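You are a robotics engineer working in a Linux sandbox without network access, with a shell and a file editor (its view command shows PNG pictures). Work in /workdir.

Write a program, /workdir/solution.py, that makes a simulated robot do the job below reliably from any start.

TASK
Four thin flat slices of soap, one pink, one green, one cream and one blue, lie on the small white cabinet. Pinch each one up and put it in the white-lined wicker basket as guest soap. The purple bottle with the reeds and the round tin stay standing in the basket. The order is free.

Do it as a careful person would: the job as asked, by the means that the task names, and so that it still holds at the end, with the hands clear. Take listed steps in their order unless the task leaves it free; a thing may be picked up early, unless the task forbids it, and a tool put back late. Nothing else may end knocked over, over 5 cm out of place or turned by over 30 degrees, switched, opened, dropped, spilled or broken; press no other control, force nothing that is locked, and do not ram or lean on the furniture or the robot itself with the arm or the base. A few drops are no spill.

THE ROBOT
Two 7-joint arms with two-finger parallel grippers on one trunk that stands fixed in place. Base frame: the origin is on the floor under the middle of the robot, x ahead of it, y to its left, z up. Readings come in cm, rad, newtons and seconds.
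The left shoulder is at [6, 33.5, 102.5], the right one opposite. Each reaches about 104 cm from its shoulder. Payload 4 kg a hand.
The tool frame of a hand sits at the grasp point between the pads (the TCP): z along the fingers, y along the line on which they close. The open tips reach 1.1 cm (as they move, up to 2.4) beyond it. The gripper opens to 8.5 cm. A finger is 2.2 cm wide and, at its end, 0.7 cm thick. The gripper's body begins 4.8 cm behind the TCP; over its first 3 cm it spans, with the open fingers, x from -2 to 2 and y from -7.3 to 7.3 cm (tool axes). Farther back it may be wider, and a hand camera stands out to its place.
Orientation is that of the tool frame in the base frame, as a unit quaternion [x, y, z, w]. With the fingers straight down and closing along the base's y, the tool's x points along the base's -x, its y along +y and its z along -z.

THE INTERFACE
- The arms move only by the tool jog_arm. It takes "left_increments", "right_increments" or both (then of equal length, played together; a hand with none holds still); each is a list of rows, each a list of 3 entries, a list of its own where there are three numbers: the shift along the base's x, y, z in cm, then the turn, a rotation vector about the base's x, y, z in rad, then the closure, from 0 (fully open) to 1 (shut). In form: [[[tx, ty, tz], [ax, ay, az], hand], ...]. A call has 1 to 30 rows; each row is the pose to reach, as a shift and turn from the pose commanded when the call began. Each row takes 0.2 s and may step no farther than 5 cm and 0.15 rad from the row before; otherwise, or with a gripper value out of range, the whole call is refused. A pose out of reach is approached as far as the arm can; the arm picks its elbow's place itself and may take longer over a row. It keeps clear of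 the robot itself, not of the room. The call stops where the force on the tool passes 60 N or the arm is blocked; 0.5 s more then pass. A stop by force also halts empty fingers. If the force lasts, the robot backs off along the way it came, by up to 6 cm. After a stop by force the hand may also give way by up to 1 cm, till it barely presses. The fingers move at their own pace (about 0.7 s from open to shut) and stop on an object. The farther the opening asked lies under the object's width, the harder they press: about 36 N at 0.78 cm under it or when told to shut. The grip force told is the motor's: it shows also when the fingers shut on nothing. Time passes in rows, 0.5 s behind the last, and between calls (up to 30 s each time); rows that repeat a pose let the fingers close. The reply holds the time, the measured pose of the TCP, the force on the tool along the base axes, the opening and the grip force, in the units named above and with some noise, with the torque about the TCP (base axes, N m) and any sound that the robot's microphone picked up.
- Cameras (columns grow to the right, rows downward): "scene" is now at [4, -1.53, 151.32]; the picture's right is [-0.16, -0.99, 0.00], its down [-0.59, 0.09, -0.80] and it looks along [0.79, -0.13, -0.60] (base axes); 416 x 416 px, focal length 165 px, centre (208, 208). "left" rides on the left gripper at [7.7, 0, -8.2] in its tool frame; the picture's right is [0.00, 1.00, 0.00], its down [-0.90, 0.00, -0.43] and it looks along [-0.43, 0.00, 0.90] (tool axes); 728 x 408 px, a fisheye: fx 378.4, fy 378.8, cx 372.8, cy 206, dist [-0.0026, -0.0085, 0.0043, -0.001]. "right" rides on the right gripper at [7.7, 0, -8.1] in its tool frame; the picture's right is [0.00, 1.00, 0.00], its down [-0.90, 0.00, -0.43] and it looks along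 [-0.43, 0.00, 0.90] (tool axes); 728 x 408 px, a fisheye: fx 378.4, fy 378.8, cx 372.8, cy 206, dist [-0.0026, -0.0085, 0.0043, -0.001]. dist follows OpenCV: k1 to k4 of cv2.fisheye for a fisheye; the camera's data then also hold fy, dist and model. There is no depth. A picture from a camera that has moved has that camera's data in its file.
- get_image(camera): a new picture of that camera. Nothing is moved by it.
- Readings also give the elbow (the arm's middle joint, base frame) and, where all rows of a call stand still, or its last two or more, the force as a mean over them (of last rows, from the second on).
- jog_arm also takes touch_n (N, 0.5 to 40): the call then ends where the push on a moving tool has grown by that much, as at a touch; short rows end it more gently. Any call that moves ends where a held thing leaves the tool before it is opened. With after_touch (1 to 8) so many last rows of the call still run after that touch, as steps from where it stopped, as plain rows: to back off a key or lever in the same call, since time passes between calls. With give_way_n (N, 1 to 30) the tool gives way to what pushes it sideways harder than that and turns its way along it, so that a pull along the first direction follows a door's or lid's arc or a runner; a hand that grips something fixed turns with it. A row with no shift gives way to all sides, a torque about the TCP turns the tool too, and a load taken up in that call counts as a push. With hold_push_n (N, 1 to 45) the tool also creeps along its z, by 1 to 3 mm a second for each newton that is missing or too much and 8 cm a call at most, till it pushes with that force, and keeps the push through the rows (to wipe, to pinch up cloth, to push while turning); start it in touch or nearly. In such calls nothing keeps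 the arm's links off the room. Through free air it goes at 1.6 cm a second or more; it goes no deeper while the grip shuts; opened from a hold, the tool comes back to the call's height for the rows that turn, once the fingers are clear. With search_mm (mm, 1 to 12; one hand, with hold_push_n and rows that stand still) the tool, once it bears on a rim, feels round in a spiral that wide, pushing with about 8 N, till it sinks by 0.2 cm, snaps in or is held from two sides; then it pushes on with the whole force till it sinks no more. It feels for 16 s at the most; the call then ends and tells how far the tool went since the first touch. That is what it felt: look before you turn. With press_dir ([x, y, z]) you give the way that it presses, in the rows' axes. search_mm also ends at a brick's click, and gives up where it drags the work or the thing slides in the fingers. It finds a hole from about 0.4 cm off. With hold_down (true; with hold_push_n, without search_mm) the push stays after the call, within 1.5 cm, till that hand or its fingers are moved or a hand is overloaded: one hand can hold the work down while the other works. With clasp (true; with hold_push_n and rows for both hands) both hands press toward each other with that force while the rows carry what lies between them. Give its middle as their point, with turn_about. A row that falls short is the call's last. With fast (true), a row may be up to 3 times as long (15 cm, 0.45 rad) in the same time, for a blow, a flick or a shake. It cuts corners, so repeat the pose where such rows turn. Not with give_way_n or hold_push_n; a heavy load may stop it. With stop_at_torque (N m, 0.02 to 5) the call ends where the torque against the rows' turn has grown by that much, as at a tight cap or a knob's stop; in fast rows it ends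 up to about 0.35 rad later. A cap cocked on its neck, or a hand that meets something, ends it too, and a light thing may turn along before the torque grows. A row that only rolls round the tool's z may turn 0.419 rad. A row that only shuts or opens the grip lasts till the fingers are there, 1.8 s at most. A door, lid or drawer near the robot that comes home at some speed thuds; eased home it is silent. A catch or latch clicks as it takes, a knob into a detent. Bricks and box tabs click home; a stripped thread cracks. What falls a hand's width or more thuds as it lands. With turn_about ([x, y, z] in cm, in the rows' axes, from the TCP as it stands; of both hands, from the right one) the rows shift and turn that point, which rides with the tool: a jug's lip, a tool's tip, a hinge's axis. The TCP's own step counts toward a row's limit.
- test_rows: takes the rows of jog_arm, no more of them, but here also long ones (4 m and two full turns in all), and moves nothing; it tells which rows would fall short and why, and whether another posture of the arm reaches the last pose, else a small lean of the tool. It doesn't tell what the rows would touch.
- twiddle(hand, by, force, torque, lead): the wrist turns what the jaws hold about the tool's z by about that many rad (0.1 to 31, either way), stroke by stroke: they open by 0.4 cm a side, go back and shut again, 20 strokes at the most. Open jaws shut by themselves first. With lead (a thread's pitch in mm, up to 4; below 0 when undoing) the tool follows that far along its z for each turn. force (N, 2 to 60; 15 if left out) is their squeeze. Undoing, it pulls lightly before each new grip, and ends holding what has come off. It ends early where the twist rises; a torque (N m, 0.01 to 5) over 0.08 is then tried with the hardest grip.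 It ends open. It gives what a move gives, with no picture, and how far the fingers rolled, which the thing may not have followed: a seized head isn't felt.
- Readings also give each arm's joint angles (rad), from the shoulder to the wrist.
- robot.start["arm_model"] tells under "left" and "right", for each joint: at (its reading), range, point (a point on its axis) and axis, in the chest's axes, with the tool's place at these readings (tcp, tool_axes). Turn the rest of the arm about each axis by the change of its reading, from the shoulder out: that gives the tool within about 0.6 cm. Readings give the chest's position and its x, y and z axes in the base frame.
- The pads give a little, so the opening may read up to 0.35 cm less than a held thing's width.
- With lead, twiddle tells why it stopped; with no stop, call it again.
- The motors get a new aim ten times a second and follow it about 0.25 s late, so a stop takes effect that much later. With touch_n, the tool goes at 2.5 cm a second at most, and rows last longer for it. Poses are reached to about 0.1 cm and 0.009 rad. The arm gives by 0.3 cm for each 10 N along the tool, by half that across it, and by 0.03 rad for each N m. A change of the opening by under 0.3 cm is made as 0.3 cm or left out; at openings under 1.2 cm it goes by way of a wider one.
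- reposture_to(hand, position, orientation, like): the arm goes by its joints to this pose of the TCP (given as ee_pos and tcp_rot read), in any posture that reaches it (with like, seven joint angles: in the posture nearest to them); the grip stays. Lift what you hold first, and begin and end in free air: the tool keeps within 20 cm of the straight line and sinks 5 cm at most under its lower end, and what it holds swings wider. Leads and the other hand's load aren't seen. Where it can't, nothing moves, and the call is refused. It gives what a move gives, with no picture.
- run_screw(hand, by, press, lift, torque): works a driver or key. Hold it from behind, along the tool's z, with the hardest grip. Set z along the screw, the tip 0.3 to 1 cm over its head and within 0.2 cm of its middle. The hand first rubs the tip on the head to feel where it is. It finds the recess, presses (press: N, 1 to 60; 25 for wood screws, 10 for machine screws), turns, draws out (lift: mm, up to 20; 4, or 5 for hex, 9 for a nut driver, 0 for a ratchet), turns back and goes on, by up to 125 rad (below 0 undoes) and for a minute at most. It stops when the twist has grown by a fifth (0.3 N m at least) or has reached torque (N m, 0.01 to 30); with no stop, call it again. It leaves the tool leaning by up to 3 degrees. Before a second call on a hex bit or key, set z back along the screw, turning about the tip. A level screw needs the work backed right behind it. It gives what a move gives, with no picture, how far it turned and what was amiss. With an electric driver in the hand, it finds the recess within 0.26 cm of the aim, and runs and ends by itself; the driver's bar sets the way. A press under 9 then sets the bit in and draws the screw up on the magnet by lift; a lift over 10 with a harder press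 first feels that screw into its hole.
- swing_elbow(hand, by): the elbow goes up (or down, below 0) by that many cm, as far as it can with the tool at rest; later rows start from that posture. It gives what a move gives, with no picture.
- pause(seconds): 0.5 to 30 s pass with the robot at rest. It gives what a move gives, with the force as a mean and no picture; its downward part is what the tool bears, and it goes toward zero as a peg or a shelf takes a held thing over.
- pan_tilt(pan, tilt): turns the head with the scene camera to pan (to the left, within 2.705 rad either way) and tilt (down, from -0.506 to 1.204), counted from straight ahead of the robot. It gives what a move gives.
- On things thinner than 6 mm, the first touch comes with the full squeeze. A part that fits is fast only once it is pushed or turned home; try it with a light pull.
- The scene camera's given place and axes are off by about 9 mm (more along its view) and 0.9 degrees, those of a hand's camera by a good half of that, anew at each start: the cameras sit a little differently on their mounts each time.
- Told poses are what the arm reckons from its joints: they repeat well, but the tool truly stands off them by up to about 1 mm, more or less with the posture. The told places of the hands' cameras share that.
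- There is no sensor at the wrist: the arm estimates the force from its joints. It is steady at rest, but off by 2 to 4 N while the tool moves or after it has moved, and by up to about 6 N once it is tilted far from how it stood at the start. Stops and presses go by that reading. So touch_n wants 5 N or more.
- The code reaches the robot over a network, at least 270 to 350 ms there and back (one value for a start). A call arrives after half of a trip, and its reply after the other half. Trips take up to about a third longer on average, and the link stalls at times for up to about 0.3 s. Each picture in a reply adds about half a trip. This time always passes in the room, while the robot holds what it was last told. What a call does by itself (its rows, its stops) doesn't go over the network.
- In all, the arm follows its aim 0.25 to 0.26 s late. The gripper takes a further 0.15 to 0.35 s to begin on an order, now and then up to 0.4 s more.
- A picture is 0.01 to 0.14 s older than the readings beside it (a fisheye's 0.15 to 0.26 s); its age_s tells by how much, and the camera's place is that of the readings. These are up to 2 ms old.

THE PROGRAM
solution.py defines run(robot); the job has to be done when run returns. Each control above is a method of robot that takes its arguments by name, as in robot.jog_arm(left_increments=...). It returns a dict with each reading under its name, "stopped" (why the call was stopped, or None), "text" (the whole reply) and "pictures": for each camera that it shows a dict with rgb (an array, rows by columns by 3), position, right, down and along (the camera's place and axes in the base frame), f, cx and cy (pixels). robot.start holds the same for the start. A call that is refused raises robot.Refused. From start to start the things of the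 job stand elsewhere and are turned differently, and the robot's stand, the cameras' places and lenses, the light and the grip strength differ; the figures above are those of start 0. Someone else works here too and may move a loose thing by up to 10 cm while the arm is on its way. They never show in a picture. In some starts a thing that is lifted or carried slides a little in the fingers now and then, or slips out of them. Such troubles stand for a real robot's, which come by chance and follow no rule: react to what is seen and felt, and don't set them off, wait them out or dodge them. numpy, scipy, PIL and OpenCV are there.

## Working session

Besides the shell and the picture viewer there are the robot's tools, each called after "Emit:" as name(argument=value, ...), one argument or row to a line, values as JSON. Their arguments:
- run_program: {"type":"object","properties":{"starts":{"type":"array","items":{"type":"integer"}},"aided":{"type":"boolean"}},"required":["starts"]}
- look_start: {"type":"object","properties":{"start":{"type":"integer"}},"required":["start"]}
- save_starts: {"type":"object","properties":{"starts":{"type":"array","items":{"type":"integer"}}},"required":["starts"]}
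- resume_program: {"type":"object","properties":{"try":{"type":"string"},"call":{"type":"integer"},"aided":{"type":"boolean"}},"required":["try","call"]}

Start 0 reads:
time_s: 0.0
left_ee_pos: [41.72, 19.29, 116.37]
left_tcp_rot: [-0.001, 1.0, -0.001, 0.0]
left_contact_force: [0.0, 0.0, 0.0]
left_moment: [0.0, 0.0, 0.0]
left_finger_gap: 8.51
left_gripper_force: 0.1
left_joint angles: [0.079, 0.187, -0.365, 1.288, 0.065, 1.679, 2.71]
left_elbow: [13.61, 32.99, 143.89]
right_ee_pos: [40.33, -22.06, 117.55]
right_tcp_rot: [0.0, 1.0, 0.001, 0.0]
right_contact_force: [0.0, 0.0, 0.0]
right_moment: [0.0, 0.0, 0.0]
right_finger_gap: 8.51
right_gripper_force: 0.0
right_joint angles: [-0.499, 0.237, -1.07, 1.297, 0.209, 1.724, 2.616]
right_elbow: [13.79, -38.2, 143.5]
chest position: [0.01, -0.0, 102.49]
chest axes: [[1.0, 0.0, 0.0], [0.0, 1.0, 0.0], [0.0, 0.0, 1.0]]
head pan, tilt: [-0.159, 0.642]
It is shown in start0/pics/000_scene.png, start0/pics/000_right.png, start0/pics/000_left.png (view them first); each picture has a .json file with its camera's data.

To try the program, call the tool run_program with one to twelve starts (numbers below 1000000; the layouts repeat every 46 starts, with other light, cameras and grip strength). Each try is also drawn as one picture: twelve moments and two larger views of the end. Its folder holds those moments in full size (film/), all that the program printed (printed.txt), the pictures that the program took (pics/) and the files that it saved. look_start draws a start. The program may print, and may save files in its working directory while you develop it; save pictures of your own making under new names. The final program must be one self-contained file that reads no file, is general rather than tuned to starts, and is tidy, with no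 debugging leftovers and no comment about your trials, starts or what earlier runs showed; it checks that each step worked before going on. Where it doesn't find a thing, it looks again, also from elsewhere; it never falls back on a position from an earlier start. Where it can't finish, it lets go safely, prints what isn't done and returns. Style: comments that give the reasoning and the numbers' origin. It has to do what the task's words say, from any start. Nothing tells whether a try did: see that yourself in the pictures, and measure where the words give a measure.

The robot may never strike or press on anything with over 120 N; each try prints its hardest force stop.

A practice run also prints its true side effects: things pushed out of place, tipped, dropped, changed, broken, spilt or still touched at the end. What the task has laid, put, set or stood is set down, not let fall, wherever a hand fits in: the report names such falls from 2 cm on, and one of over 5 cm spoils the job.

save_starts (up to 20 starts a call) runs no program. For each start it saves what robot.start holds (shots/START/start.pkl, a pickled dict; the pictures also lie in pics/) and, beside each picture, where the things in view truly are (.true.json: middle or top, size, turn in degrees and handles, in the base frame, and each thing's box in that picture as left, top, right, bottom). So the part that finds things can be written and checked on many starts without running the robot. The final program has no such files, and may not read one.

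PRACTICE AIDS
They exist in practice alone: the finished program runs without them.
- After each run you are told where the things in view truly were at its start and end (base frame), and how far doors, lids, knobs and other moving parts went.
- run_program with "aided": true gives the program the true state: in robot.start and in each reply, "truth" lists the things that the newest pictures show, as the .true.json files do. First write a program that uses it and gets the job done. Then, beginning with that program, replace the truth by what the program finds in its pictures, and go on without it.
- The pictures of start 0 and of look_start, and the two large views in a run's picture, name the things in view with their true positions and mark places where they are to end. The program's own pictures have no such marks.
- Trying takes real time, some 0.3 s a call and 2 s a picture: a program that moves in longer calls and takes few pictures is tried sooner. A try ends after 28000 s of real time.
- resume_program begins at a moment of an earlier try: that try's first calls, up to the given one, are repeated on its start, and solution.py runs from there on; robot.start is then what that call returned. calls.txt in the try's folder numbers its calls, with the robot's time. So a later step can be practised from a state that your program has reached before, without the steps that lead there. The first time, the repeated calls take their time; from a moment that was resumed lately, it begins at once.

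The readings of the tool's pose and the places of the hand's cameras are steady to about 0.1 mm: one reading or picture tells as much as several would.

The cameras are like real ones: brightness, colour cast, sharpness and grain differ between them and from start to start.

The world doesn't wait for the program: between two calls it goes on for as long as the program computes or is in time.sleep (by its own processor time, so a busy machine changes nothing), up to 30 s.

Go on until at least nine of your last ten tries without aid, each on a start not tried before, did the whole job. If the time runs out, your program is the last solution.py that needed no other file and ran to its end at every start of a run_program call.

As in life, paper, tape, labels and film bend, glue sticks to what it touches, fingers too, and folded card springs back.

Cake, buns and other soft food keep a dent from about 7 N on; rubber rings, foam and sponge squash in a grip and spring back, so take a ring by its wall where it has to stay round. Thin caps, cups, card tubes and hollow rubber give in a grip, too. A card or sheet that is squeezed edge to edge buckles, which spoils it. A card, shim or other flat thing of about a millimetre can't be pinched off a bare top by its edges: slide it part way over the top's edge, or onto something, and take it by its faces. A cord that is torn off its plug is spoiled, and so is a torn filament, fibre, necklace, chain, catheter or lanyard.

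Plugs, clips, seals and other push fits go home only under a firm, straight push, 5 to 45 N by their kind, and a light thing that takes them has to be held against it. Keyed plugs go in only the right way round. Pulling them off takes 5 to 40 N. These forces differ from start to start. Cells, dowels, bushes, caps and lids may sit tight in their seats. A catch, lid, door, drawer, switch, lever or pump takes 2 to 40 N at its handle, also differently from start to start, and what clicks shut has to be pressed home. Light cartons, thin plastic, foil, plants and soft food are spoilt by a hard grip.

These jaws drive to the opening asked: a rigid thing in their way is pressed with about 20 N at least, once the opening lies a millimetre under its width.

```bash
cd /workdir; ls -laR . | head -50; cat start0/pics/*.json; nproc; python3 -c "import cv2, scipy, numpy; print(cv2.__version__, scipy.__version__, numpy.__version__)"
```

```text
.:
total 16
drwxr-xr-x  4 agent agent 4096 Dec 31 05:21 .
drwxr-xr-x 22 root  root  4096 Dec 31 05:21 ..
drwxr-xr-x  2 agent agent 4096 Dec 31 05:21 pics
drwxr-xr-x  3 agent agent 4096 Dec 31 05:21 start0

./pics:
total 8
drwxr-xr-x 2 agent agent 4096 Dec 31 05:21 .
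drwxr-xr-x 4 agent agent 4096 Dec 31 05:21 ..

./start0:
total 12
drwxr-xr-x 3 agent agent 4096 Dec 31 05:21 .
drwxr-xr-x 4 agent agent 4096 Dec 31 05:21 ..
drwxr-xr-x 2 agent agent 4096 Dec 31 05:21 pics

./start0/pics:
total 1060
drwxr-xr-x 2 agent agent   4096 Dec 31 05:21 .
drwxr-xr-x 3 agent agent   4096 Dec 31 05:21 ..
-rw-r--r-- 1 agent agent    268 Jan  1  1970 000_left.json
-rw-r--r-- 1 agent agent 390517 Jan  1  1970 000_left.png
-rw-r--r-- 1 agent agent    269 Jan  1  1970 000_right.json
-rw-r--r-- 1 agent agent 407960 Jan  1  1970 000_right.png
-rw-r--r-- 1 agent agent    195 Jan  1  1970 000_scene.json
-rw-r--r-- 1 agent agent 258799 Jan  1  1970 000_scene.png
{"position": [33.97, 19.42, 124.43], "right": [-0.0025, 1.0, -0.0018], "down": [0.903, 0.003, 0.4296], "along": [0.4296, -0.0005, -0.903], "f": 378.4, "cx": 372.8, "cy": 206.0, "fy": 378.8, "dist": [-0.0026, -0.0085, 0.0043, -0.001], "model": "fisheye", "age_s": 0.21}{"position": [32.47, -21.97, 125.64], "right": [-0.001, 1.0, 0.0009], "down": [0.9022, 0.0005, 0.4312], "along": [0.4312, 0.0012, -0.9022], "f": 378.4, "cx": 372.8, "cy": 206.0, "fy": 378.8, "dist": [-0.0026, -0.0085, 0.0043, -0.001], "model": "fisheye", "age_s": 0.21}{"position": [4.0, -1.53, 151.32], "right": [-0.1582, -0.9874, 0.0], "down": [-0.5916, 0.0948, -0.8006], "along": [0.7905, -0.1267, -0.5992], "f": 165.1, "cx": 208.0, "cy": 208.0, "age_s": 0.024}2
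4.12.0 1.16.1 2.3.5
```

View /workdir/start0/pics/000_scene.png

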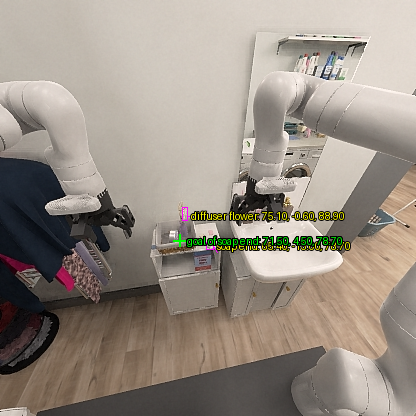

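View /workdir/start0/pics/000_right.png

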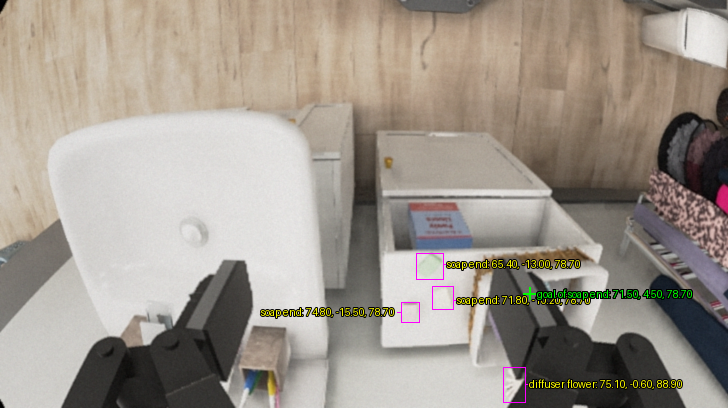

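View /workdir/start0/pics/000_left.png

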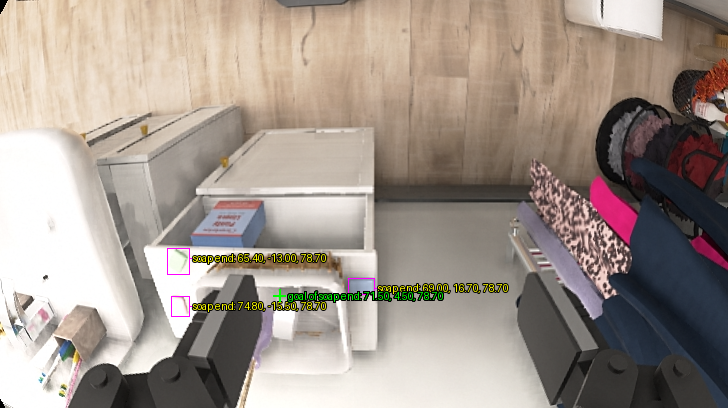

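Emit:
save_starts(
  starts=[0,1,2,3,4,5,6,7,8,9,10,11,12,13,14,15,16,17,18,19],
)

```text
shots/0: start.pkl, pics/000_scene.true.json, pics/000_right.true.json, pics/000_left.true.json
shots/1: start.pkl, pics/000_scene.true.json, pics/000_right.true.json, pics/000_left.true.json
shots/2: start.pkl, pics/000_scene.true.json, pics/000_right.true.json, pics/000_left.true.json
shots/3: start.pkl, pics/000_scene.true.json, pics/000_right.true.json, pics/000_left.true.json
shots/4: start.pkl, pics/000_scene.true.json, pics/000_right.true.json, pics/000_left.true.json
shots/5: start.pkl, pics/000_scene.true.json, pics/000_right.true.json, pics/000_left.true.json
shots/6: start.pkl, pics/000_scene.true.json, pics/000_right.true.json, pics/000_left.true.json
shots/7: start.pkl, pics/000_scene.true.json, pics/000_right.true.json, pics/000_left.true.json
shots/8: start.pkl, pics/000_scene.true.json, pics/000_right.true.json, pics/000_left.true.json
shots/9: start.pkl, pics/000_scene.true.json, pics/000_right.true.json, pics/000_left.true.json
shots/10: start.pkl, pics/000_scene.true.json, pics/000_right.true.json, pics/000_left.true.json
shots/11: start.pkl, pics/000_scene.true.json, pics/000_right.true.json, pics/000_left.true.json
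shots/12: start.pkl, pics/000_scene.true.json, pics/000_right.true.json, pics/000_left.true.json
shots/13: start.pkl, pics/000_scene.true.json, pics/000_right.true.json, pics/000_left.true.json
shots/14: start.pkl, pics/000_scene.true.json, pics/000_right.true.json, pics/000_left.true.json
shots/15: start.pkl, pics/000_scene.true.json, pics/000_right.true.json, pics/000_left.true.json
shots/16: start.pkl, pics/000_scene.true.json, pics/000_right.true.json, pics/000_left.true.json
shots/17: start.pkl, pics/000_scene.true.json, pics/000_right.true.json, pics/000_left.true.json
shots/18: start.pkl, pics/000_scene.true.json, pics/000_right.true.json, pics/000_left.true.json
shots/19: start.pkl, pics/000_scene.true.json, pics/000_right.true.json, pics/000_left.true.json
```

Emit:
look_start(
  start=1,
)

```text
time_s: 0.0
left_ee_pos: [43.43, 15.12, 111.92]
left_tcp_rot: [0.0, 1.0, 0.0, 0.0]
left_contact_force: [0.0, 0.0, 0.0]
left_moment: [0.0, 0.0, 0.0]
left_finger_gap: 8.5
left_gripper_force: 0.0
left_joint angles: [0.131, 0.271, -0.433, 1.333, 0.113, 1.56, 2.59]
left_elbow: [17.0, 32.2, 143.09]
right_ee_pos: [41.34, -20.02, 113.67]
right_tcp_rot: [-0.001, 1.0, 0.0, 0.0]
right_contact_force: [0.0, 0.0, 0.0]
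right_moment: [0.0, 0.0, 0.0]
right_finger_gap: 8.5
right_gripper_force: 0.0
right_joint angles: [-0.37, 0.255, -0.958, 1.384, 0.208, 1.607, 2.578]
right_elbow: [15.09, -37.4, 143.29]
chest position: [0.02, -0.01, 102.5]
chest axes: [[1.0, 0.0, 0.0], [0.0, 1.0, 0.0], [0.0, 0.0, 1.0]]
head pan, tilt: [-0.122, 0.799]
pictures: runs/002_start1/pics/000_scene.png, runs/002_start1/pics/000_right.png, runs/002_start1/pics/000_left.png
```

Emit:
save_starts(
  starts=[20,21,22,23,24,25,26,27,28,29,30,31,32,33],
)

```text
shots/20: start.pkl, pics/000_scene.true.json, pics/000_right.true.json, pics/000_left.true.json
shots/21: start.pkl, pics/000_scene.true.json, pics/000_right.true.json, pics/000_left.true.json
shots/22: start.pkl, pics/000_scene.true.json, pics/000_right.true.json, pics/000_left.true.json
shots/23: start.pkl, pics/000_scene.true.json, pics/000_right.true.json, pics/000_left.true.json
shots/24: start.pkl, pics/000_scene.true.json, pics/000_right.true.json, pics/000_left.true.json
shots/25: start.pkl, pics/000_scene.true.json, pics/000_right.true.json, pics/000_left.true.json
shots/26: start.pkl, pics/000_scene.true.json, pics/000_right.true.json, pics/000_left.true.json
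shots/27: start.pkl, pics/000_scene.true.json, pics/000_right.true.json, pics/000_left.true.json
shots/28: start.pkl, pics/000_scene.true.json, pics/000_right.true.json, pics/000_left.true.json
shots/29: start.pkl, pics/000_scene.true.json, pics/000_right.true.json, pics/000_left.true.json
shots/30: start.pkl, pics/000_scene.true.json, pics/000_right.true.json, pics/000_left.true.json
shots/31: start.pkl, pics/000_scene.true.json, pics/000_right.true.json, pics/000_left.true.json
shots/32: start.pkl, pics/000_scene.true.json, pics/000_right.true.json, pics/000_left.true.json
shots/33: start.pkl, pics/000_scene.true.json, pics/000_right.true.json, pics/000_left.true.json
```

```bash
cd /workdir; ls -R shots/0; for c in scene left right; do cat shots/0/pics/000_$c.true.json; echo; done; python3 -c "
import pickle
d=pickle.load(open('shots/0/start.pkl','rb'))
for k,v in d.items():
    if k=='pictures':
        for c,p in v.items(): print(c,{a:(b if a!='rgb' else b.shape) for a,b in p.items()})
    else: print(k,repr(v))
"
```

```text
shots/0:
pics
start.pkl

shots/0/pics:
000_left.json
000_left.png
000_left.true.json
000_right.json
000_right.png
000_right.true.json
000_scene.json
000_scene.png
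000_scene.true.json
{"time_s": 0.0, "things": [{"name": "soap end", "centre": [74.8, -15.5, 78.7], "size": [4.0, 2.6, 1.0], "yaw": -2.0, "tilt": 0, "foot_top_z": [78.2, 79.2]}, {"name": "wicker basket", "top": [71.5, 4.5, 78.7], "size": [14.0, 17.0], "yaw": 0.0}, {"name": "soap end", "centre": [65.4, -13.0, 78.7], "size": [4.0, 2.6, 1.0], "yaw": 143.0, "tilt": 0, "foot_top_z": [78.2, 79.2], "box": [206, 242, 213, 249]}, {"name": "soap end", "centre": [71.8, -10.2, 78.7], "size": [4.0, 2.6, 1.0], "yaw": 20.0, "tilt": 0, "foot_top_z": [78.2, 79.2]}, {"name": "soap end", "centre": [69.0, 16.7, 78.7], "size": [4.0, 2.6, 1.0], "yaw": 90.0, "tilt": 0, "foot_top_z": [78.2, 79.2]}, {"name": "diffuser flower", "centre": [75.1, -0.6, 88.9], "size": [6.8, 0.9, 19.2], "yaw": -20.0, "tilt": 2, "foot_top_z": [79.3, 98.5], "box": [182, 207, 187, 220]}]}
{"time_s": 0.0, "things": [{"name": "soap end", "centre": [74.8, -15.5, 78.7], "size": [4.0, 2.6, 1.0], "yaw": -2.0, "tilt": 0, "foot_top_z": [78.2, 79.2], "box": [171, 296, 189, 316]}, {"name": "wicker basket", "top": [71.5, 4.5, 78.7], "size": [14.0, 17.0], "yaw": 0.0}, {"name": "soap end", "centre": [65.4, -13.0, 78.7], "size": [4.0, 2.6, 1.0], "yaw": 143.0, "tilt": 0, "foot_top_z": [78.2, 79.2], "box": [167, 248, 189, 274]}, {"name": "soap end", "centre": [71.8, -10.2, 78.7], "size": [4.0, 2.6, 1.0], "yaw": 20.0, "tilt": 0, "foot_top_z": [78.2, 79.2]}, {"name": "soap end", "centre": [69.0, 16.7, 78.7], "size": [4.0, 2.6, 1.0], "yaw": 90.0, "tilt": 0, "foot_top_z": [78.2, 79.2], "box": [348, 278, 374, 294]}, {"name": "diffuser flower", "centre": [75.1, -0.6, 88.9], "size": [6.8, 0.9, 19.2], "yaw": -20.0, "tilt": 2, "foot_top_z": [79.3, 98.5]}]}
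{"time_s": 0.0, "things": [{"name": "soap end", "centre": [74.8, -15.5, 78.7], "size": [4.0, 2.6, 1.0], "yaw": -2.0, "tilt": 0, "foot_top_z": [78.2, 79.2], "box": [401, 302, 419, 322]}, {"name": "wicker basket", "top": [71.5, 4.5, 78.7], "size": [14.0, 17.0], "yaw": 0.0}, {"name": "soap end", "centre": [65.4, -13.0, 78.7], "size": [4.0, 2.6, 1.0], "yaw": 143.0, "tilt": 0, "foot_top_z": [78.2, 79.2], "box": [416, 253, 443, 279]}, {"name": "soap end", "centre": [71.8, -10.2, 78.7], "size": [4.0, 2.6, 1.0], "yaw": 20.0, "tilt": 0, "foot_top_z": [78.2, 79.2], "box": [432, 286, 453, 309]}, {"name": "soap end", "centre": [69.0, 16.7, 78.7], "size": [4.0, 2.6, 1.0], "yaw": 90.0, "tilt": 0, "foot_top_z": [78.2, 79.2]}, {"name": "diffuser flower", "centre": [75.1, -0.6, 88.9], "size": [6.8, 0.9, 19.2], "yaw": -20.0, "tilt": 2, "foot_top_z": [79.3, 98.5], "box": [503, 367, 525, 402]}]}
stopped None
text 'time_s: 0.0\nleft_ee_pos: [41.72, 19.29, 116.37]\nleft_tcp_rot: [-0.001, 1.0, -0.001, 0.0]\nleft_contact_force: [0.0, 0.0, 0.0]\nleft_moment: [0.0, 0.0, 0.0]\nleft_finger_gap: 8.51\nleft_gripper_force: 0.1\nleft_joint angles: [0.079, 0.187, -0.365, 1.288, 0.065, 1.679, 2.71]\nleft_elbow: [13.61, 32.99, 143.89]\nright_ee_pos: [40.33, -22.06, 117.55]\nright_tcp_rot: [0.0, 1.0, 0.001, 0.0]\nright_contact_force: [0.0, 0.0, 0.0]\nright_moment: [0.0, 0.0, 0.0]\nright_finger_gap: 8.51\nright_gripper_force: 0.0\nright_joint angles: [-0.499, 0.237, -1.07, 1.297, 0.209, 1.724, 2.616]\nright_elbow: [13.79, -38.2, 143.5]\nchest position: [0.01, -0.0, 102.49]\nchest axes: [[1.0, 0.0, 0.0], [0.0, 1.0, 0.0], [0.0, 0.0, 1.0]]\nhead pan, tilt: [-0.159, 0.642]'
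time_s 0.0
left_ee_pos [41.72, 19.29, 116.37]
left_tcp_rot [-0.001, 1.0, -0.001, 0.0]
left_contact_force [0.0, 0.0, 0.0]
left_moment [0.0, 0.0, 0.0]
left_finger_gap 8.51
left_gripper_force 0.1
left_joint angles [0.079, 0.187, -0.365, 1.288, 0.065, 1.679, 2.71]
left_elbow [13.61, 32.99, 143.89]
right_ee_pos [40.33, -22.06, 117.55]
right_tcp_rot [0.0, 1.0, 0.001, 0.0]
right_contact_force [0.0, 0.0, 0.0]
right_moment [0.0, 0.0, 0.0]
right_finger_gap 8.51
right_gripper_force 0.0
right_joint angles [-0.499, 0.237, -1.07, 1.297, 0.209, 1.724, 2.616]
right_elbow [13.79, -38.2, 143.5]
chest position [0.01, -0.0, 102.49]
chest axes [[1.0, 0.0, 0.0], [0.0, 1.0, 0.0], [0.0, 0.0, 1.0]]
head pan, tilt [-0.159, 0.642]
scene {'position': array([  4.  ,  -1.53, 151.32]), 'right': array([-0.1582, -0.9874,  0.    ]), 'down': array([-0.5916,  0.0948, -0.8006]), 'along': array([ 0.7905, -0.1267, -0.5992]), 'f': 165.1, 'cx': 208.0, 'cy': 208.0, 'age_s': 0.024, 'rgb': (416, 416, 3)}
right {'position': array([ 32.47, -21.97, 125.64]), 'right': array([-1.e-03,  1.e+00,  9.e-04]), 'down': array([9.022e-01, 5.000e-04, 4.312e-01]), 'along': array([ 0.4312,  0.0012, -0.9022]), 'f': 378.4, 'cx': 372.8, 'cy': 206.0, 'fy': 378.8, 'dist': array([-0.0026, -0.0085,  0.0043, -0.001 ]), 'model': 'fisheye', 'age_s': 0.21, 'rgb': (408, 728, 3)}
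left {'position': array([ 33.97,  19.42, 124.43]), 'right': array([-0.0025,  1.    , -0.0018]), 'down': array([0.903 , 0.003 , 0.4296]), 'along': array([ 4.296e-01, -5.000e-04, -9.030e-01]), 'f': 378.4, 'cx': 372.8, 'cy': 206.0, 'fy': 378.8, 'dist': array([-0.0026, -0.0085,  0.0043, -0.001 ]), 'model': 'fisheye', 'age_s': 0.21, 'rgb': (408, 728, 3)}
arm_model {'left': {'at': [0.07871, 0.18692, -0.36442, 1.28735, 0.06475, 1.67901, 2.70962], 'range': [[-3.05433, 3.05433], [-2.19911, 2.19911], [-3.05433, 3.05433], [0.03491, 2.53073], [-3.05433, 3.05433], [-2.04204, 2.04204], [-3.05433, 3.05433]], 'point': [[6.0, 33.0, -12.84], [6.04, 33.54, 0.0], [9.99, 33.86, 20.67], [13.62, 32.98, 41.39], [32.18, 23.76, 43.68], [41.75, 19.36, 44.82], [41.73, 19.31, 28.08]], 'axis': [[0.0, 0.0, -1.0], [0.0787, 0.9969, 0.0], [0.1853, -0.0146, 0.9826], [0.4226, 0.9039, -0.0662], [0.9036, -0.4146, 0.1081], [0.4172, 0.9088, -0.002], [-0.0007, -0.0019, -1.0]], 'slides': [False, False, False, False, False, False, False], 'tcp': [41.72, 19.28, 13.87], 'tool_axes': [[-1.0, -0.0016, 0.0007], [-0.0016, 1.0, -0.0019], [-0.0007, -0.0019, -1.0]]}, 'right': {'at': [-0.49847, 0.23736, -1.06919, 1.29608, 0.20961, 1.72508, 2.61607], 'range': [[-3.05433, 3.05433], [-2.19911, 2.19911], [-3.05433, 3.05433], [0.03491, 2.53073], [-3.05433, 3.05433], [-2.04204, 2.04204], [-3.05433, 3.05433]], 'point': [[6.0, -33.0, -12.84], [5.74, -33.47, 0.0], [9.78, -36.4, 20.45], [13.79, -38.23, 41.03], [31.28, -27.37, 44.39], [40.32, -22.11, 46.03], [40.32, -22.07, 29.28]], 'axis': [[0.0, 0.0, 1.0], [0.4781, 0.8783, 0.0], [-0.2065, 0.1124, -0.972], [-0.5186, 0.8298, 0.2061], [-0.8546, -0.4957, -0.1549], [-0.5018, 0.865, 0.0005], [-0.0008, -0.0011, 1.0]], 'slides': [False, False, False, False, False, False, False], 'tcp': [40.34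, -22.06, 15.08], 'tool_axes': [[-1.0, -0.0001, -0.0008], [-0.0001, 1.0, 0.0011], [0.0008, 0.0011, -1.0]]}}
```

```bash
cd /workdir; python3 -c "
import json,pickle
for s in range(34):
    t=json.load(open(f'shots/{s}/pics/000_scene.true.json'))['things']
    d=pickle.load(open(f'shots/{s}/start.pkl','rb'))
    print(s,d['left_ee_pos'],d['right_ee_pos'],d['head pan, tilt'], d['pictures']['left']['f'], d['pictures']['scene']['f'])
    for o in t:
        print('    ',o['name'],o.get('centre',o.get('top')),o['size'],o['yaw'])
"
```

```text
0 [41.72, 19.29, 116.37] [40.33, -22.06, 117.55] [-0.159, 0.642] 378.4 165.1
     soap end [74.8, -15.5, 78.7] [4.0, 2.6, 1.0] -2.0
     wicker basket [71.5, 4.5, 78.7] [14.0, 17.0] 0.0
     soap end [65.4, -13.0, 78.7] [4.0, 2.6, 1.0] 143.0
     soap end [71.8, -10.2, 78.7] [4.0, 2.6, 1.0] 20.0
     soap end [69.0, 16.7, 78.7] [4.0, 2.6, 1.0] 90.0
     diffuser flower [75.1, -0.6, 88.9] [6.8, 0.9, 19.2] -20.0
1 [43.43, 15.12, 111.92] [41.34, -20.02, 113.67] [-0.122, 0.799] 378.4 155.5
     soap end [77.6, -20.1, 78.7] [4.0, 2.6, 1.0] 52.0
     wicker basket [70.6, -0.5, 78.7] [14.0, 17.0] 0.0
     soap end [67.1, -15.4, 78.7] [4.0, 2.6, 1.0] -111.0
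     soap end [70.0, -21.6, 78.7] [4.0, 2.6, 1.0] 137.0
     soap end [82.8, 12.0, 78.7] [4.0, 2.6, 1.0] 92.0
     diffuser flower [74.2, -5.6, 88.9] [6.8, 0.9, 19.2] -20.0
     patterned tin [69.6, 1.0, 82.9] [8.8, 2.8, 8.4] -12.0
     diffuser reed [74.2, -3.7, 90.0] [0.3, 0.3, 21.5] -155.0
     diffuser reed [73.8, -4.2, 89.8] [0.3, 0.3, 21.1] -110.0
     diffuser reed [74.9, -3.7, 90.2] [0.3, 0.3, 21.9] 160.0
     diffuser reed [73.8, -4.9, 89.6] [0.3, 0.3, 20.7] -65.0
     diffuser reed [75.0, -5.3, 90.8] [0.3, 0.3, 23.1] 25.0
     diffuser reed [75.4, -4.2, 90.4] [0.3, 0.3, 22.3] 115.0
     diffuser reed [75.4, -4.8, 90.6] [0.3, 0.3, 22.7] 70.0
     wicker basket [70.6, -0.5, 82.6] [17.0, 20.0, 8.8] 3.0
2 [44.42, 11.72, 108.71] [42.08, -18.63, 111.42] [-0.232, 0.595] 378.4 163.4
     soap end [91.4, -18.2, 78.7] [4.0, 2.6, 1.0] 117.0
     soap end [77.2, -12.7, 78.7] [4.0, 2.6, 1.0] -179.0
     soap end [89.1, -9.8, 78.7] [4.0, 2.6, 1.0] -13.0
     soap end [84.2, 16.7, 78.7] [4.0, 2.6, 1.0] 90.0
3 [41.74, 19.28, 115.98] [40.62, -21.47, 110.62] [0.101, 0.695] 378.4 169.9
     soap end [87.1, -15.5, 78.7] [4.0, 2.6, 1.0] -73.0
     soap end [76.8, -18.1, 78.7] [4.0, 2.6, 1.0] 36.0
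     soap end [77.1, -12.7, 78.7] [4.0, 2.6, 1.0] 175.0
     soap end [82.7, 16.7, 78.7] [4.0, 2.6, 1.0] 90.0
4 [34.96, 13.96, 116.92] [41.97, -18.77, 109.89] [0.218, 0.827] 378.4 178.5
     soap end [85.6, -15.4, 78.7] [4.0, 2.6, 1.0] 114.0
     soap end [75.4, -17.5, 78.7] [4.0, 2.6, 1.0] -31.0
     soap end [77.7, -9.5, 78.7] [4.0, 2.6, 1.0] -77.0
     soap end [83.2, 16.7, 78.7] [4.0, 2.6, 1.0] 90.0
5 [33.61, 16.77, 119.03] [43.66, -14.58, 112.81] [0.161, 0.874] 378.4 209.3
     soap end [73.9, -13.2, 78.7] [4.0, 2.6, 1.0] -12.0
     soap end [87.1, -12.5, 78.7] [4.0, 2.6, 1.0] 167.0
     soap end [73.1, -7.9, 78.7] [4.0, 2.6, 1.0] 3.0
     soap end [78.3, 21.7, 78.7] [4.0, 2.6, 1.0] 90.0
6 [43.33, 15.36, 112.33] [43.86, -13.81, 111.75] [0.117, 0.653] 378.4 210.7
     soap end [76.3, -9.5, 78.7] [4.0, 2.6, 1.0] -89.0
     wicker basket [75.8, 9.5, 78.7] [14.0, 17.0] 0.0
     soap end [85.5, -11.8, 78.7] [4.0, 2.6, 1.0] -45.0
     soap end [86.0, -4.6, 78.7] [4.0, 2.6, 1.0] 134.0
     soap end [73.3, 21.7, 78.7] [4.0, 2.6, 1.0] 90.0
     diffuser flower [79.4, 4.4, 88.9] [6.8, 0.9, 19.2] -20.0
     diffuser reed [79.0, 5.8, 89.8] [0.3, 0.3, 21.1] -110.0
     patterned tin [74.8, 11.0, 82.9] [8.8, 2.8, 8.4] -12.0
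     diffuser reed [79.4, 6.3, 90.0] [0.3, 0.3, 21.5] -155.0
     diffuser reed [79.0, 5.1, 89.6] [0.3, 0.3, 20.7] -65.0
     diffuser reed [80.1, 6.3, 90.2] [0.3, 0.3, 21.9] 160.0
     diffuser reed [80.2, 4.7, 90.8] [0.3, 0.3, 23.1] 25.0
     diffuser reed [80.6, 5.8, 90.4] [0.3, 0.3, 22.3] 115.0
     diffuser reed [80.6, 5.2, 90.6] [0.3, 0.3, 22.7] 70.0
7 [35.89, 11.29, 118.65] [39.23, -23.97, 110.43] [0.115, 0.597] 378.4 207.1
     soap end [85.2, -13.2, 78.7] [4.0, 2.6, 1.0] -17.0
     soap end [74.9, -18.0, 78.7] [4.0, 2.6, 1.0] 90.0
     soap end [75.7, -12.3, 78.7] [4.0, 2.6, 1.0] -153.0
     soap end [78.4, 16.7, 78.7] [4.0, 2.6, 1.0] 90.0
8 [36.38, 9.62, 118.11] [40.41, -22.01, 116.86] [0.148, 0.719] 378.4 190.4
     soap end [65.4, -15.3, 78.7] [4.0, 2.6, 1.0] 176.0
     wicker basket [76.1, 4.5, 78.7] [14.0, 17.0] 0.0
     soap end [77.3, -12.1, 78.7] [4.0, 2.6, 1.0] 2.0
     soap end [70.7, -14.2, 78.7] [4.0, 2.6, 1.0] -102.0
     soap end [73.6, 16.7, 78.7] [4.0, 2.6, 1.0] 90.0
9 [44.86, 9.95, 108.93] [41.57, -19.7, 114.43] [-0.035, 0.672] 378.4 188.3
     soap end [79.0, -22.9, 78.7] [4.0, 2.6, 1.0] 160.0
     soap end [72.9, -19.4, 78.7] [4.0, 2.6, 1.0] -90.0
     soap end [85.6, -14.4, 78.7] [4.0, 2.6, 1.0] 38.0
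     soap end [73.0, 12.5, 78.7] [4.0, 2.6, 1.0] 2.0
10 [34.25, 15.55, 116.66] [41.55, -19.71, 111.79] [0.127, 0.813] 378.4 202.5
     soap end [72.8, -11.1, 78.7] [4.0, 2.6, 1.0] -87.0
     wicker basket [60.5, 9.5, 78.7] [14.0, 17.0] 0.0
     soap end [59.1, -13.1, 78.7] [4.0, 2.6, 1.0] 164.0
     soap end [66.9, -4.3, 78.7] [4.0, 2.6, 1.0] -14.0
     soap end [58.0, 21.7, 78.7] [4.0, 2.6, 1.0] 90.0
     diffuser flower [64.1, 4.4, 88.9] [6.8, 0.9, 19.2] -20.0
     toothbrush [71.5, -33.1, 90.0] [1.2, 1.8, 18.6] -59.0
     diffuser reed [64.9, 4.7, 90.8] [0.3, 0.3, 23.1] 25.0
     diffuser reed [63.7, 5.1, 89.6] [0.3, 0.3, 20.7] -65.0
     toothbrush [70.7, -36.9, 89.9] [1.2, 1.8, 18.6] -23.0
     tongue cleaner [72.7, -32.0, 91.3] [0.6, 0.6, 21.5] 1.0
     diffuser reed [63.7, 5.8, 89.8] [0.3, 0.3, 21.1] -110.0
     diffuser reed [65.3, 5.2, 90.6] [0.3, 0.3, 22.7] 70.0
     diffuser reed [64.1, 6.3, 90.0] [0.3, 0.3, 21.5] -155.0
     diffuser reed [65.3, 5.8, 90.4] [0.3, 0.3, 22.3] 115.0
     diffuser reed [64.8, 6.3, 90.2] [0.3, 0.3, 21.9] 160.0
11 [43.49, 14.96, 108.38] [38.74, -24.71, 115.65] [-0.293, 0.829] 378.4 181.4
     soap end [71.3, -18.8, 78.7] [4.0, 2.6, 1.0] 53.0
     wicker basket [70.8, -0.5, 78.7] [14.0, 17.0] 0.0
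     soap end [64.8, -23.0, 78.7] [4.0, 2.6, 1.0] 90.0
     soap end [79.2, -15.2, 78.7] [4.0, 2.6, 1.0] -63.0
     soap end [68.3, 11.7, 78.7] [4.0, 2.6, 1.0] 90.0
     patterned tin [69.8, 1.0, 82.9] [8.8, 2.8, 8.4] -12.0
     diffuser flower [74.4, -5.6, 88.9] [6.8, 0.9, 19.2] -20.0
     diffuser reed [74.0, -4.2, 89.8] [0.3, 0.3, 21.1] -110.0
     diffuser reed [74.4, -3.7, 90.0] [0.3, 0.3, 21.5] -155.0
     diffuser reed [75.1, -3.7, 90.2] [0.3, 0.3, 21.9] 160.0
     diffuser reed [74.0, -4.9, 89.6] [0.3, 0.3, 20.7] -65.0
     wicker basket [70.8, -0.5, 82.6] [17.0, 20.0, 8.8] 3.0
     diffuser reed [75.6, -4.2, 90.4] [0.3, 0.3, 22.3] 115.0
     diffuser reed [75.2, -5.3, 90.8] [0.3, 0.3, 23.1] 25.0
     diffuser reed [75.6, -4.8, 90.6] [0.3, 0.3, 22.7] 70.0Traceback (most recent call last):
  File "<string>", line 8, in <module>
    print('    ',o['name'],o.get('centre',o.get('top')),o['size'],o['yaw'])
                                                        ~^^^^^^^^
KeyError: 'size'
```

```bash
cd /workdir; python3 -c "
from PIL import Image
W=Image.new('RGB',(728*2,408*4))
for i,s in enumerate([0,1,2,3]):
    W.paste(Image.open(f'shots/{s}/pics/000_right.png'),(0,408*i))
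    W.paste(Image.open(f'shots/{s}/pics/000_left.png'),(728,408*i))
W.save('pics/m.png')
"
```

```text
(no output)
```

View /workdir/pics/m.png

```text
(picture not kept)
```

```bash
cd /workdir; python3 -c "
import json,pickle
for s in range(34):
    T={}
    soaps=None
    for c in ['scene','left','right']:
        t=json.load(open(f'shots/{s}/pics/000_{c}.true.json'))['things']
        soaps=[(o['centre'][:2],o['yaw']) for o in t if o['name']=='soap end']
        for o in t:
            if o['name']!='soap end': T[o['name']+('T' if 'top' in o else '')]=o
    print(s,soaps)
    for k in ['wicker basketT','wicker basket','patterned tin']:
        if k in T: o=T[k]; print('      ',k,o.get('centre',o.get('top')),o.get('yaw'),end='')
    print()
names={}
for s in range(34):
    for c in ['scene','left','right']:
        for o in json.load(open(f'shots/{s}/pics/000_{c}.true.json'))['things']:
            names.setdefault(o['name'],(s,o))
for k,v in names.items(): print(k,v)
"
```

```text
0 [([74.8, -15.5], -2.0), ([65.4, -13.0], 143.0), ([71.8, -10.2], 20.0), ([69.0, 16.7], 90.0)]
       wicker basketT [71.5, 4.5, 78.7] 0.0
1 [([77.6, -20.1], 52.0), ([67.1, -15.4], -111.0), ([70.0, -21.6], 137.0), ([82.8, 12.0], 92.0)]
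       wicker basketT [70.6, -0.5, 78.7] 0.0       wicker basket [70.6, -0.5, 82.6] 3.0       patterned tin [69.6, 1.0, 82.9] -12.0
2 [([91.4, -18.2], 117.0), ([77.2, -12.7], -179.0), ([89.1, -9.8], -13.0), ([84.2, 16.7], 90.0)]

3 [([87.1, -15.5], -73.0), ([76.8, -18.1], 36.0), ([77.1, -12.7], 175.0), ([82.7, 16.7], 90.0)]

4 [([85.6, -15.4], 114.0), ([75.4, -17.5], -31.0), ([77.7, -9.5], -77.0), ([83.2, 16.7], 90.0)]

5 [([73.9, -13.2], -12.0), ([87.1, -12.5], 167.0), ([73.1, -7.9], 3.0), ([78.3, 21.7], 90.0)]

6 [([76.3, -9.5], -89.0), ([85.5, -11.8], -45.0), ([86.0, -4.6], 134.0), ([73.3, 21.7], 90.0)]
       wicker basketT [75.8, 9.5, 78.7] 0.0       patterned tin [74.8, 11.0, 82.9] -12.0
7 [([85.2, -13.2], -17.0), ([74.9, -18.0], 90.0), ([75.7, -12.3], -153.0), ([78.4, 16.7], 90.0)]

8 [([65.4, -15.3], 176.0), ([77.3, -12.1], 2.0), ([70.7, -14.2], -102.0), ([73.6, 16.7], 90.0)]
       wicker basketT [76.1, 4.5, 78.7] 0.0
9 [([79.0, -22.9], 160.0), ([72.9, -19.4], -90.0), ([85.6, -14.4], 38.0), ([73.0, 12.5], 2.0)]

10 [([72.8, -11.1], -87.0), ([59.1, -13.1], 164.0), ([66.9, -4.3], -14.0), ([58.0, 21.7], 90.0)]
       wicker basketT [60.5, 9.5, 78.7] 0.0
11 [([71.3, -18.8], 53.0), ([64.8, -23.0], 90.0), ([79.2, -15.2], -63.0), ([68.3, 11.7], 90.0)]
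       wicker basketT [70.8, -0.5, 78.7] 0.0       wicker basket [70.8, -0.5, 82.6] 3.0       patterned tin [69.8, 1.0, 82.9] -12.0
12 [([70.2, -11.6], 160.0), ([79.7, -17.8], 70.0), ([86.5, -15.1], -13.0), ([79.5, 16.7], 90.0)]

13 [([70.9, -15.1], 13.0), ([85.7, -17.2], -62.0), ([86.1, -9.9], -114.0), ([79.3, 16.7], 90.0)]

14 [([86.8, -23.2], -176.0), ([70.9, -18.6], 62.0), ([77.7, -15.6], -114.0), ([79.2, 11.7], 90.0)]

15 [([88.5, -6.8], -46.0), ([81.8, -11.7], 81.0), ([79.9, -5.7], 99.0), ([78.2, 21.7], 90.0)]

16 [([87.1, -5.6], -179.0), ([76.5, -8.0], -34.0), ([87.2, -12.4], -125.0), ([78.3, 21.7], 90.0)]

17 [([84.9, -16.7], 138.0), ([71.5, -12.8], -145.0), ([78.8, -13.3], -91.0), ([79.4, 16.7], 90.0)]

18 [([79.9, -14.1], 122.0), ([70.7, -13.8], -69.0), ([85.6, -12.6], -173.0), ([78.8, 16.7], 90.0)]

19 [([77.8, -10.6], 144.0), ([70.3, -12.4], -108.0), ([84.4, -11.2], 143.0), ([78.4, 16.7], 90.0)]

20 [([83.4, -16.6], -31.0), ([72.8, -19.3], 23.0), ([83.0, -22.5], 105.0), ([78.5, 11.7], 90.0)]

21 [([81.4, -5.1], 163.0), ([74.2, -8.9], 94.0), ([86.7, -10.2], -19.0), ([79.0, 21.7], 90.0)]

22 [([85.1, -17.9], -70.0), ([75.0, -17.5], -85.0), ([91.1, -12.5], 174.0), ([83.8, 16.7], 90.0)]

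23 [([73.8, -11.9], 128.0), ([70.6, -18.0], 90.0), ([83.7, -13.9], 31.0), ([74.1, 16.7], 90.0)]
       wicker basketT [76.6, 4.5, 78.7] 0.0
24 [([83.2, -15.6], -10.0), ([71.9, -16.0], -12.0), ([82.2, -22.4], 109.0), ([73.5, 11.7], 90.0)]
       wicker basketT [76.0, -0.5, 78.7] 0.0       patterned tin [75.0, 1.0, 82.9] -12.0
25 [([69.1, 53.8], -28.0), ([76.4, 54.1], -26.0), ([61.9, 44.6], 111.0), ([47.2, 70.8], 135.0)]

26 [([67.0, -12.0], -68.0), ([81.6, -15.6], -34.0), ([78.6, -9.6], -140.0), ([73.9, 16.7], 90.0)]

27 [([84.9, -18.3], 63.0), ([88.5, -12.6], -162.0), ([76.8, -16.8], -10.0), ([82.7, 16.7], 90.0)]

28 [([87.5, -16.7], 174.0), ([85.6, -9.6], -16.0), ([78.5, -16.2], 138.0), ([84.2, 17.8], -180.0)]

29 [([80.7, -8.9], 9.0), ([79.5, -15.4], 106.0), ([91.1, -12.4], -170.0), ([84.2, 16.7], 90.0)]

30 [([70.5, -16.5], 39.0), ([70.1, -23.5], -168.0), ([80.3, -18.8], -169.0), ([68.1, 11.7], 90.0)]
       wicker basketT [70.6, -0.5, 78.7] 0.0       patterned tin [69.6, 1.0, 82.9] -12.0
31 [([88.8, -16.7], -148.0), ([88.9, -10.8], -91.0), ([84.8, -10.0], -95.0), ([82.8, 16.7], 90.0)]

32 [([71.0, -7.0], 31.0), ([77.6, -11.3], -142.0), ([86.0, -7.2], 0.0), ([79.2, 21.7], 90.0)]

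33 [([84.8, -21.3], 28.0), ([76.7, -16.6], -13.0), ([82.5, -15.1], -110.0), ([77.3, 11.7], 90.0)]

soap end (0, {'name': 'soap end', 'centre': [74.8, -15.5, 78.7], 'size': [4.0, 2.6, 1.0], 'yaw': -2.0, 'tilt': 0, 'foot_top_z': [78.2, 79.2]})
wicker basket (0, {'name': 'wicker basket', 'top': [71.5, 4.5, 78.7], 'size': [14.0, 17.0], 'yaw': 0.0})
diffuser flower (0, {'name': 'diffuser flower', 'centre': [75.1, -0.6, 88.9], 'size': [6.8, 0.9, 19.2], 'yaw': -20.0, 'tilt': 2, 'foot_top_z': [79.3, 98.5], 'box': [182, 207, 187, 220]})
patterned tin (1, {'name': 'patterned tin', 'centre': [69.6, 1.0, 82.9], 'size': [8.8, 2.8, 8.4], 'yaw': -12.0, 'tilt': 0, 'foot_top_z': [78.7, 87.1], 'box': [187, 198, 195, 210]})
diffuser reed (1, {'name': 'diffuser reed', 'centre': [74.2, -3.7, 90.0], 'size': [0.3, 0.3, 21.5], 'yaw': -155.0, 'tilt': 2, 'foot_top_z': [79.3, 100.8]})
toothbrush (10, {'name': 'toothbrush', 'centre': [71.5, -33.1, 90.0], 'size': [1.2, 1.8, 18.6], 'yaw': -59.0, 'tilt': 16, 'foot_top_z': [80.8, 99.2]})
tongue cleaner (10, {'name': 'tongue cleaner', 'centre': [72.7, -32.0, 91.3], 'size': [0.6, 0.6, 21.5], 'yaw': 1.0, 'tilt': 14, 'foot_top_z': [80.8, 101.9]})
hair band (11, {'name': 'hair band', 'centre': [55.8, 49.5, 85.0], 'corners': [[58.7, 50.8, 78.0], [52.5, 49.3, 75.0], [53.0, 48.6, 80.9], [58.3, 48.7, 92.8]], 'top_z': 93.8, 'own_corners': [[52.5, 49.3, 75.0], [56.7, 49.0, 74.6], [58.7, 50.8, 78.0], [54.2, 50.6, 77.5]], 'lies_open': 0.11, 'box': [36, 248, 60, 274]})
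reed diffuser bottle (30, {'name': 'reed diffuser bottle', 'centre': [74.6, -4.5, 84.1], 'size': [4.4, 4.4, 10.8], 'yaw': -20.0, 'tilt': 0, 'foot_top_z': [78.7, 89.5], 'box': [168, 167, 178, 185]})
```

```bash
cd /workdir; python3 -c "
from PIL import Image
import pickle
W=Image.new('RGB',(728*2+416,416*4))
for i,s in enumerate([25,9,28,10]):
    W.paste(Image.open(f'shots/{s}/pics/000_right.png'),(0,416*i))
    W.paste(Image.open(f'shots/{s}/pics/000_left.png'),(728,416*i))
    W.paste(Image.open(f'shots/{s}/pics/000_scene.png'),(728*2,416*i))
W.save('pics/m.png')
print(pickle.load(open('shots/25/start.pkl','rb'))['text'])
"
```

```text
time_s: 0.0
left_ee_pos: [30.61, 44.91, 118.69]
left_tcp_rot: [0.0, 1.0, 0.0, 0.0]
left_contact_force: [0.0, 0.0, 0.0]
left_moment: [0.0, 0.0, 0.0]
left_finger_gap: 8.5
left_gripper_force: 0.0
left_joint angles: [-1.051, -0.087, -0.517, 1.477, -0.044, 1.74, -2.613]
left_elbow: [3.5, 29.88, 144.4]
right_ee_pos: [45.39, 7.35, 106.09]
right_tcp_rot: [0.0, 1.0, 0.0, 0.0]
right_contact_force: [0.0, 0.0, 0.0]
right_moment: [0.0, 0.0, 0.0]
right_finger_gap: 8.5
right_gripper_force: 0.0
right_joint angles: [0.806, 0.634, 0.026, 0.915, -0.016, 1.593, 2.356]
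right_elbow: [23.6, -15.4, 136.38]
chest position: [-0.0, -0.01, 102.49]
chest axes: [[1.0, -0.0002, 0.0], [0.0002, 1.0, 0.0], [0.0, 0.0, 1.0]]
head pan, tilt: [0.688, 0.768]
```

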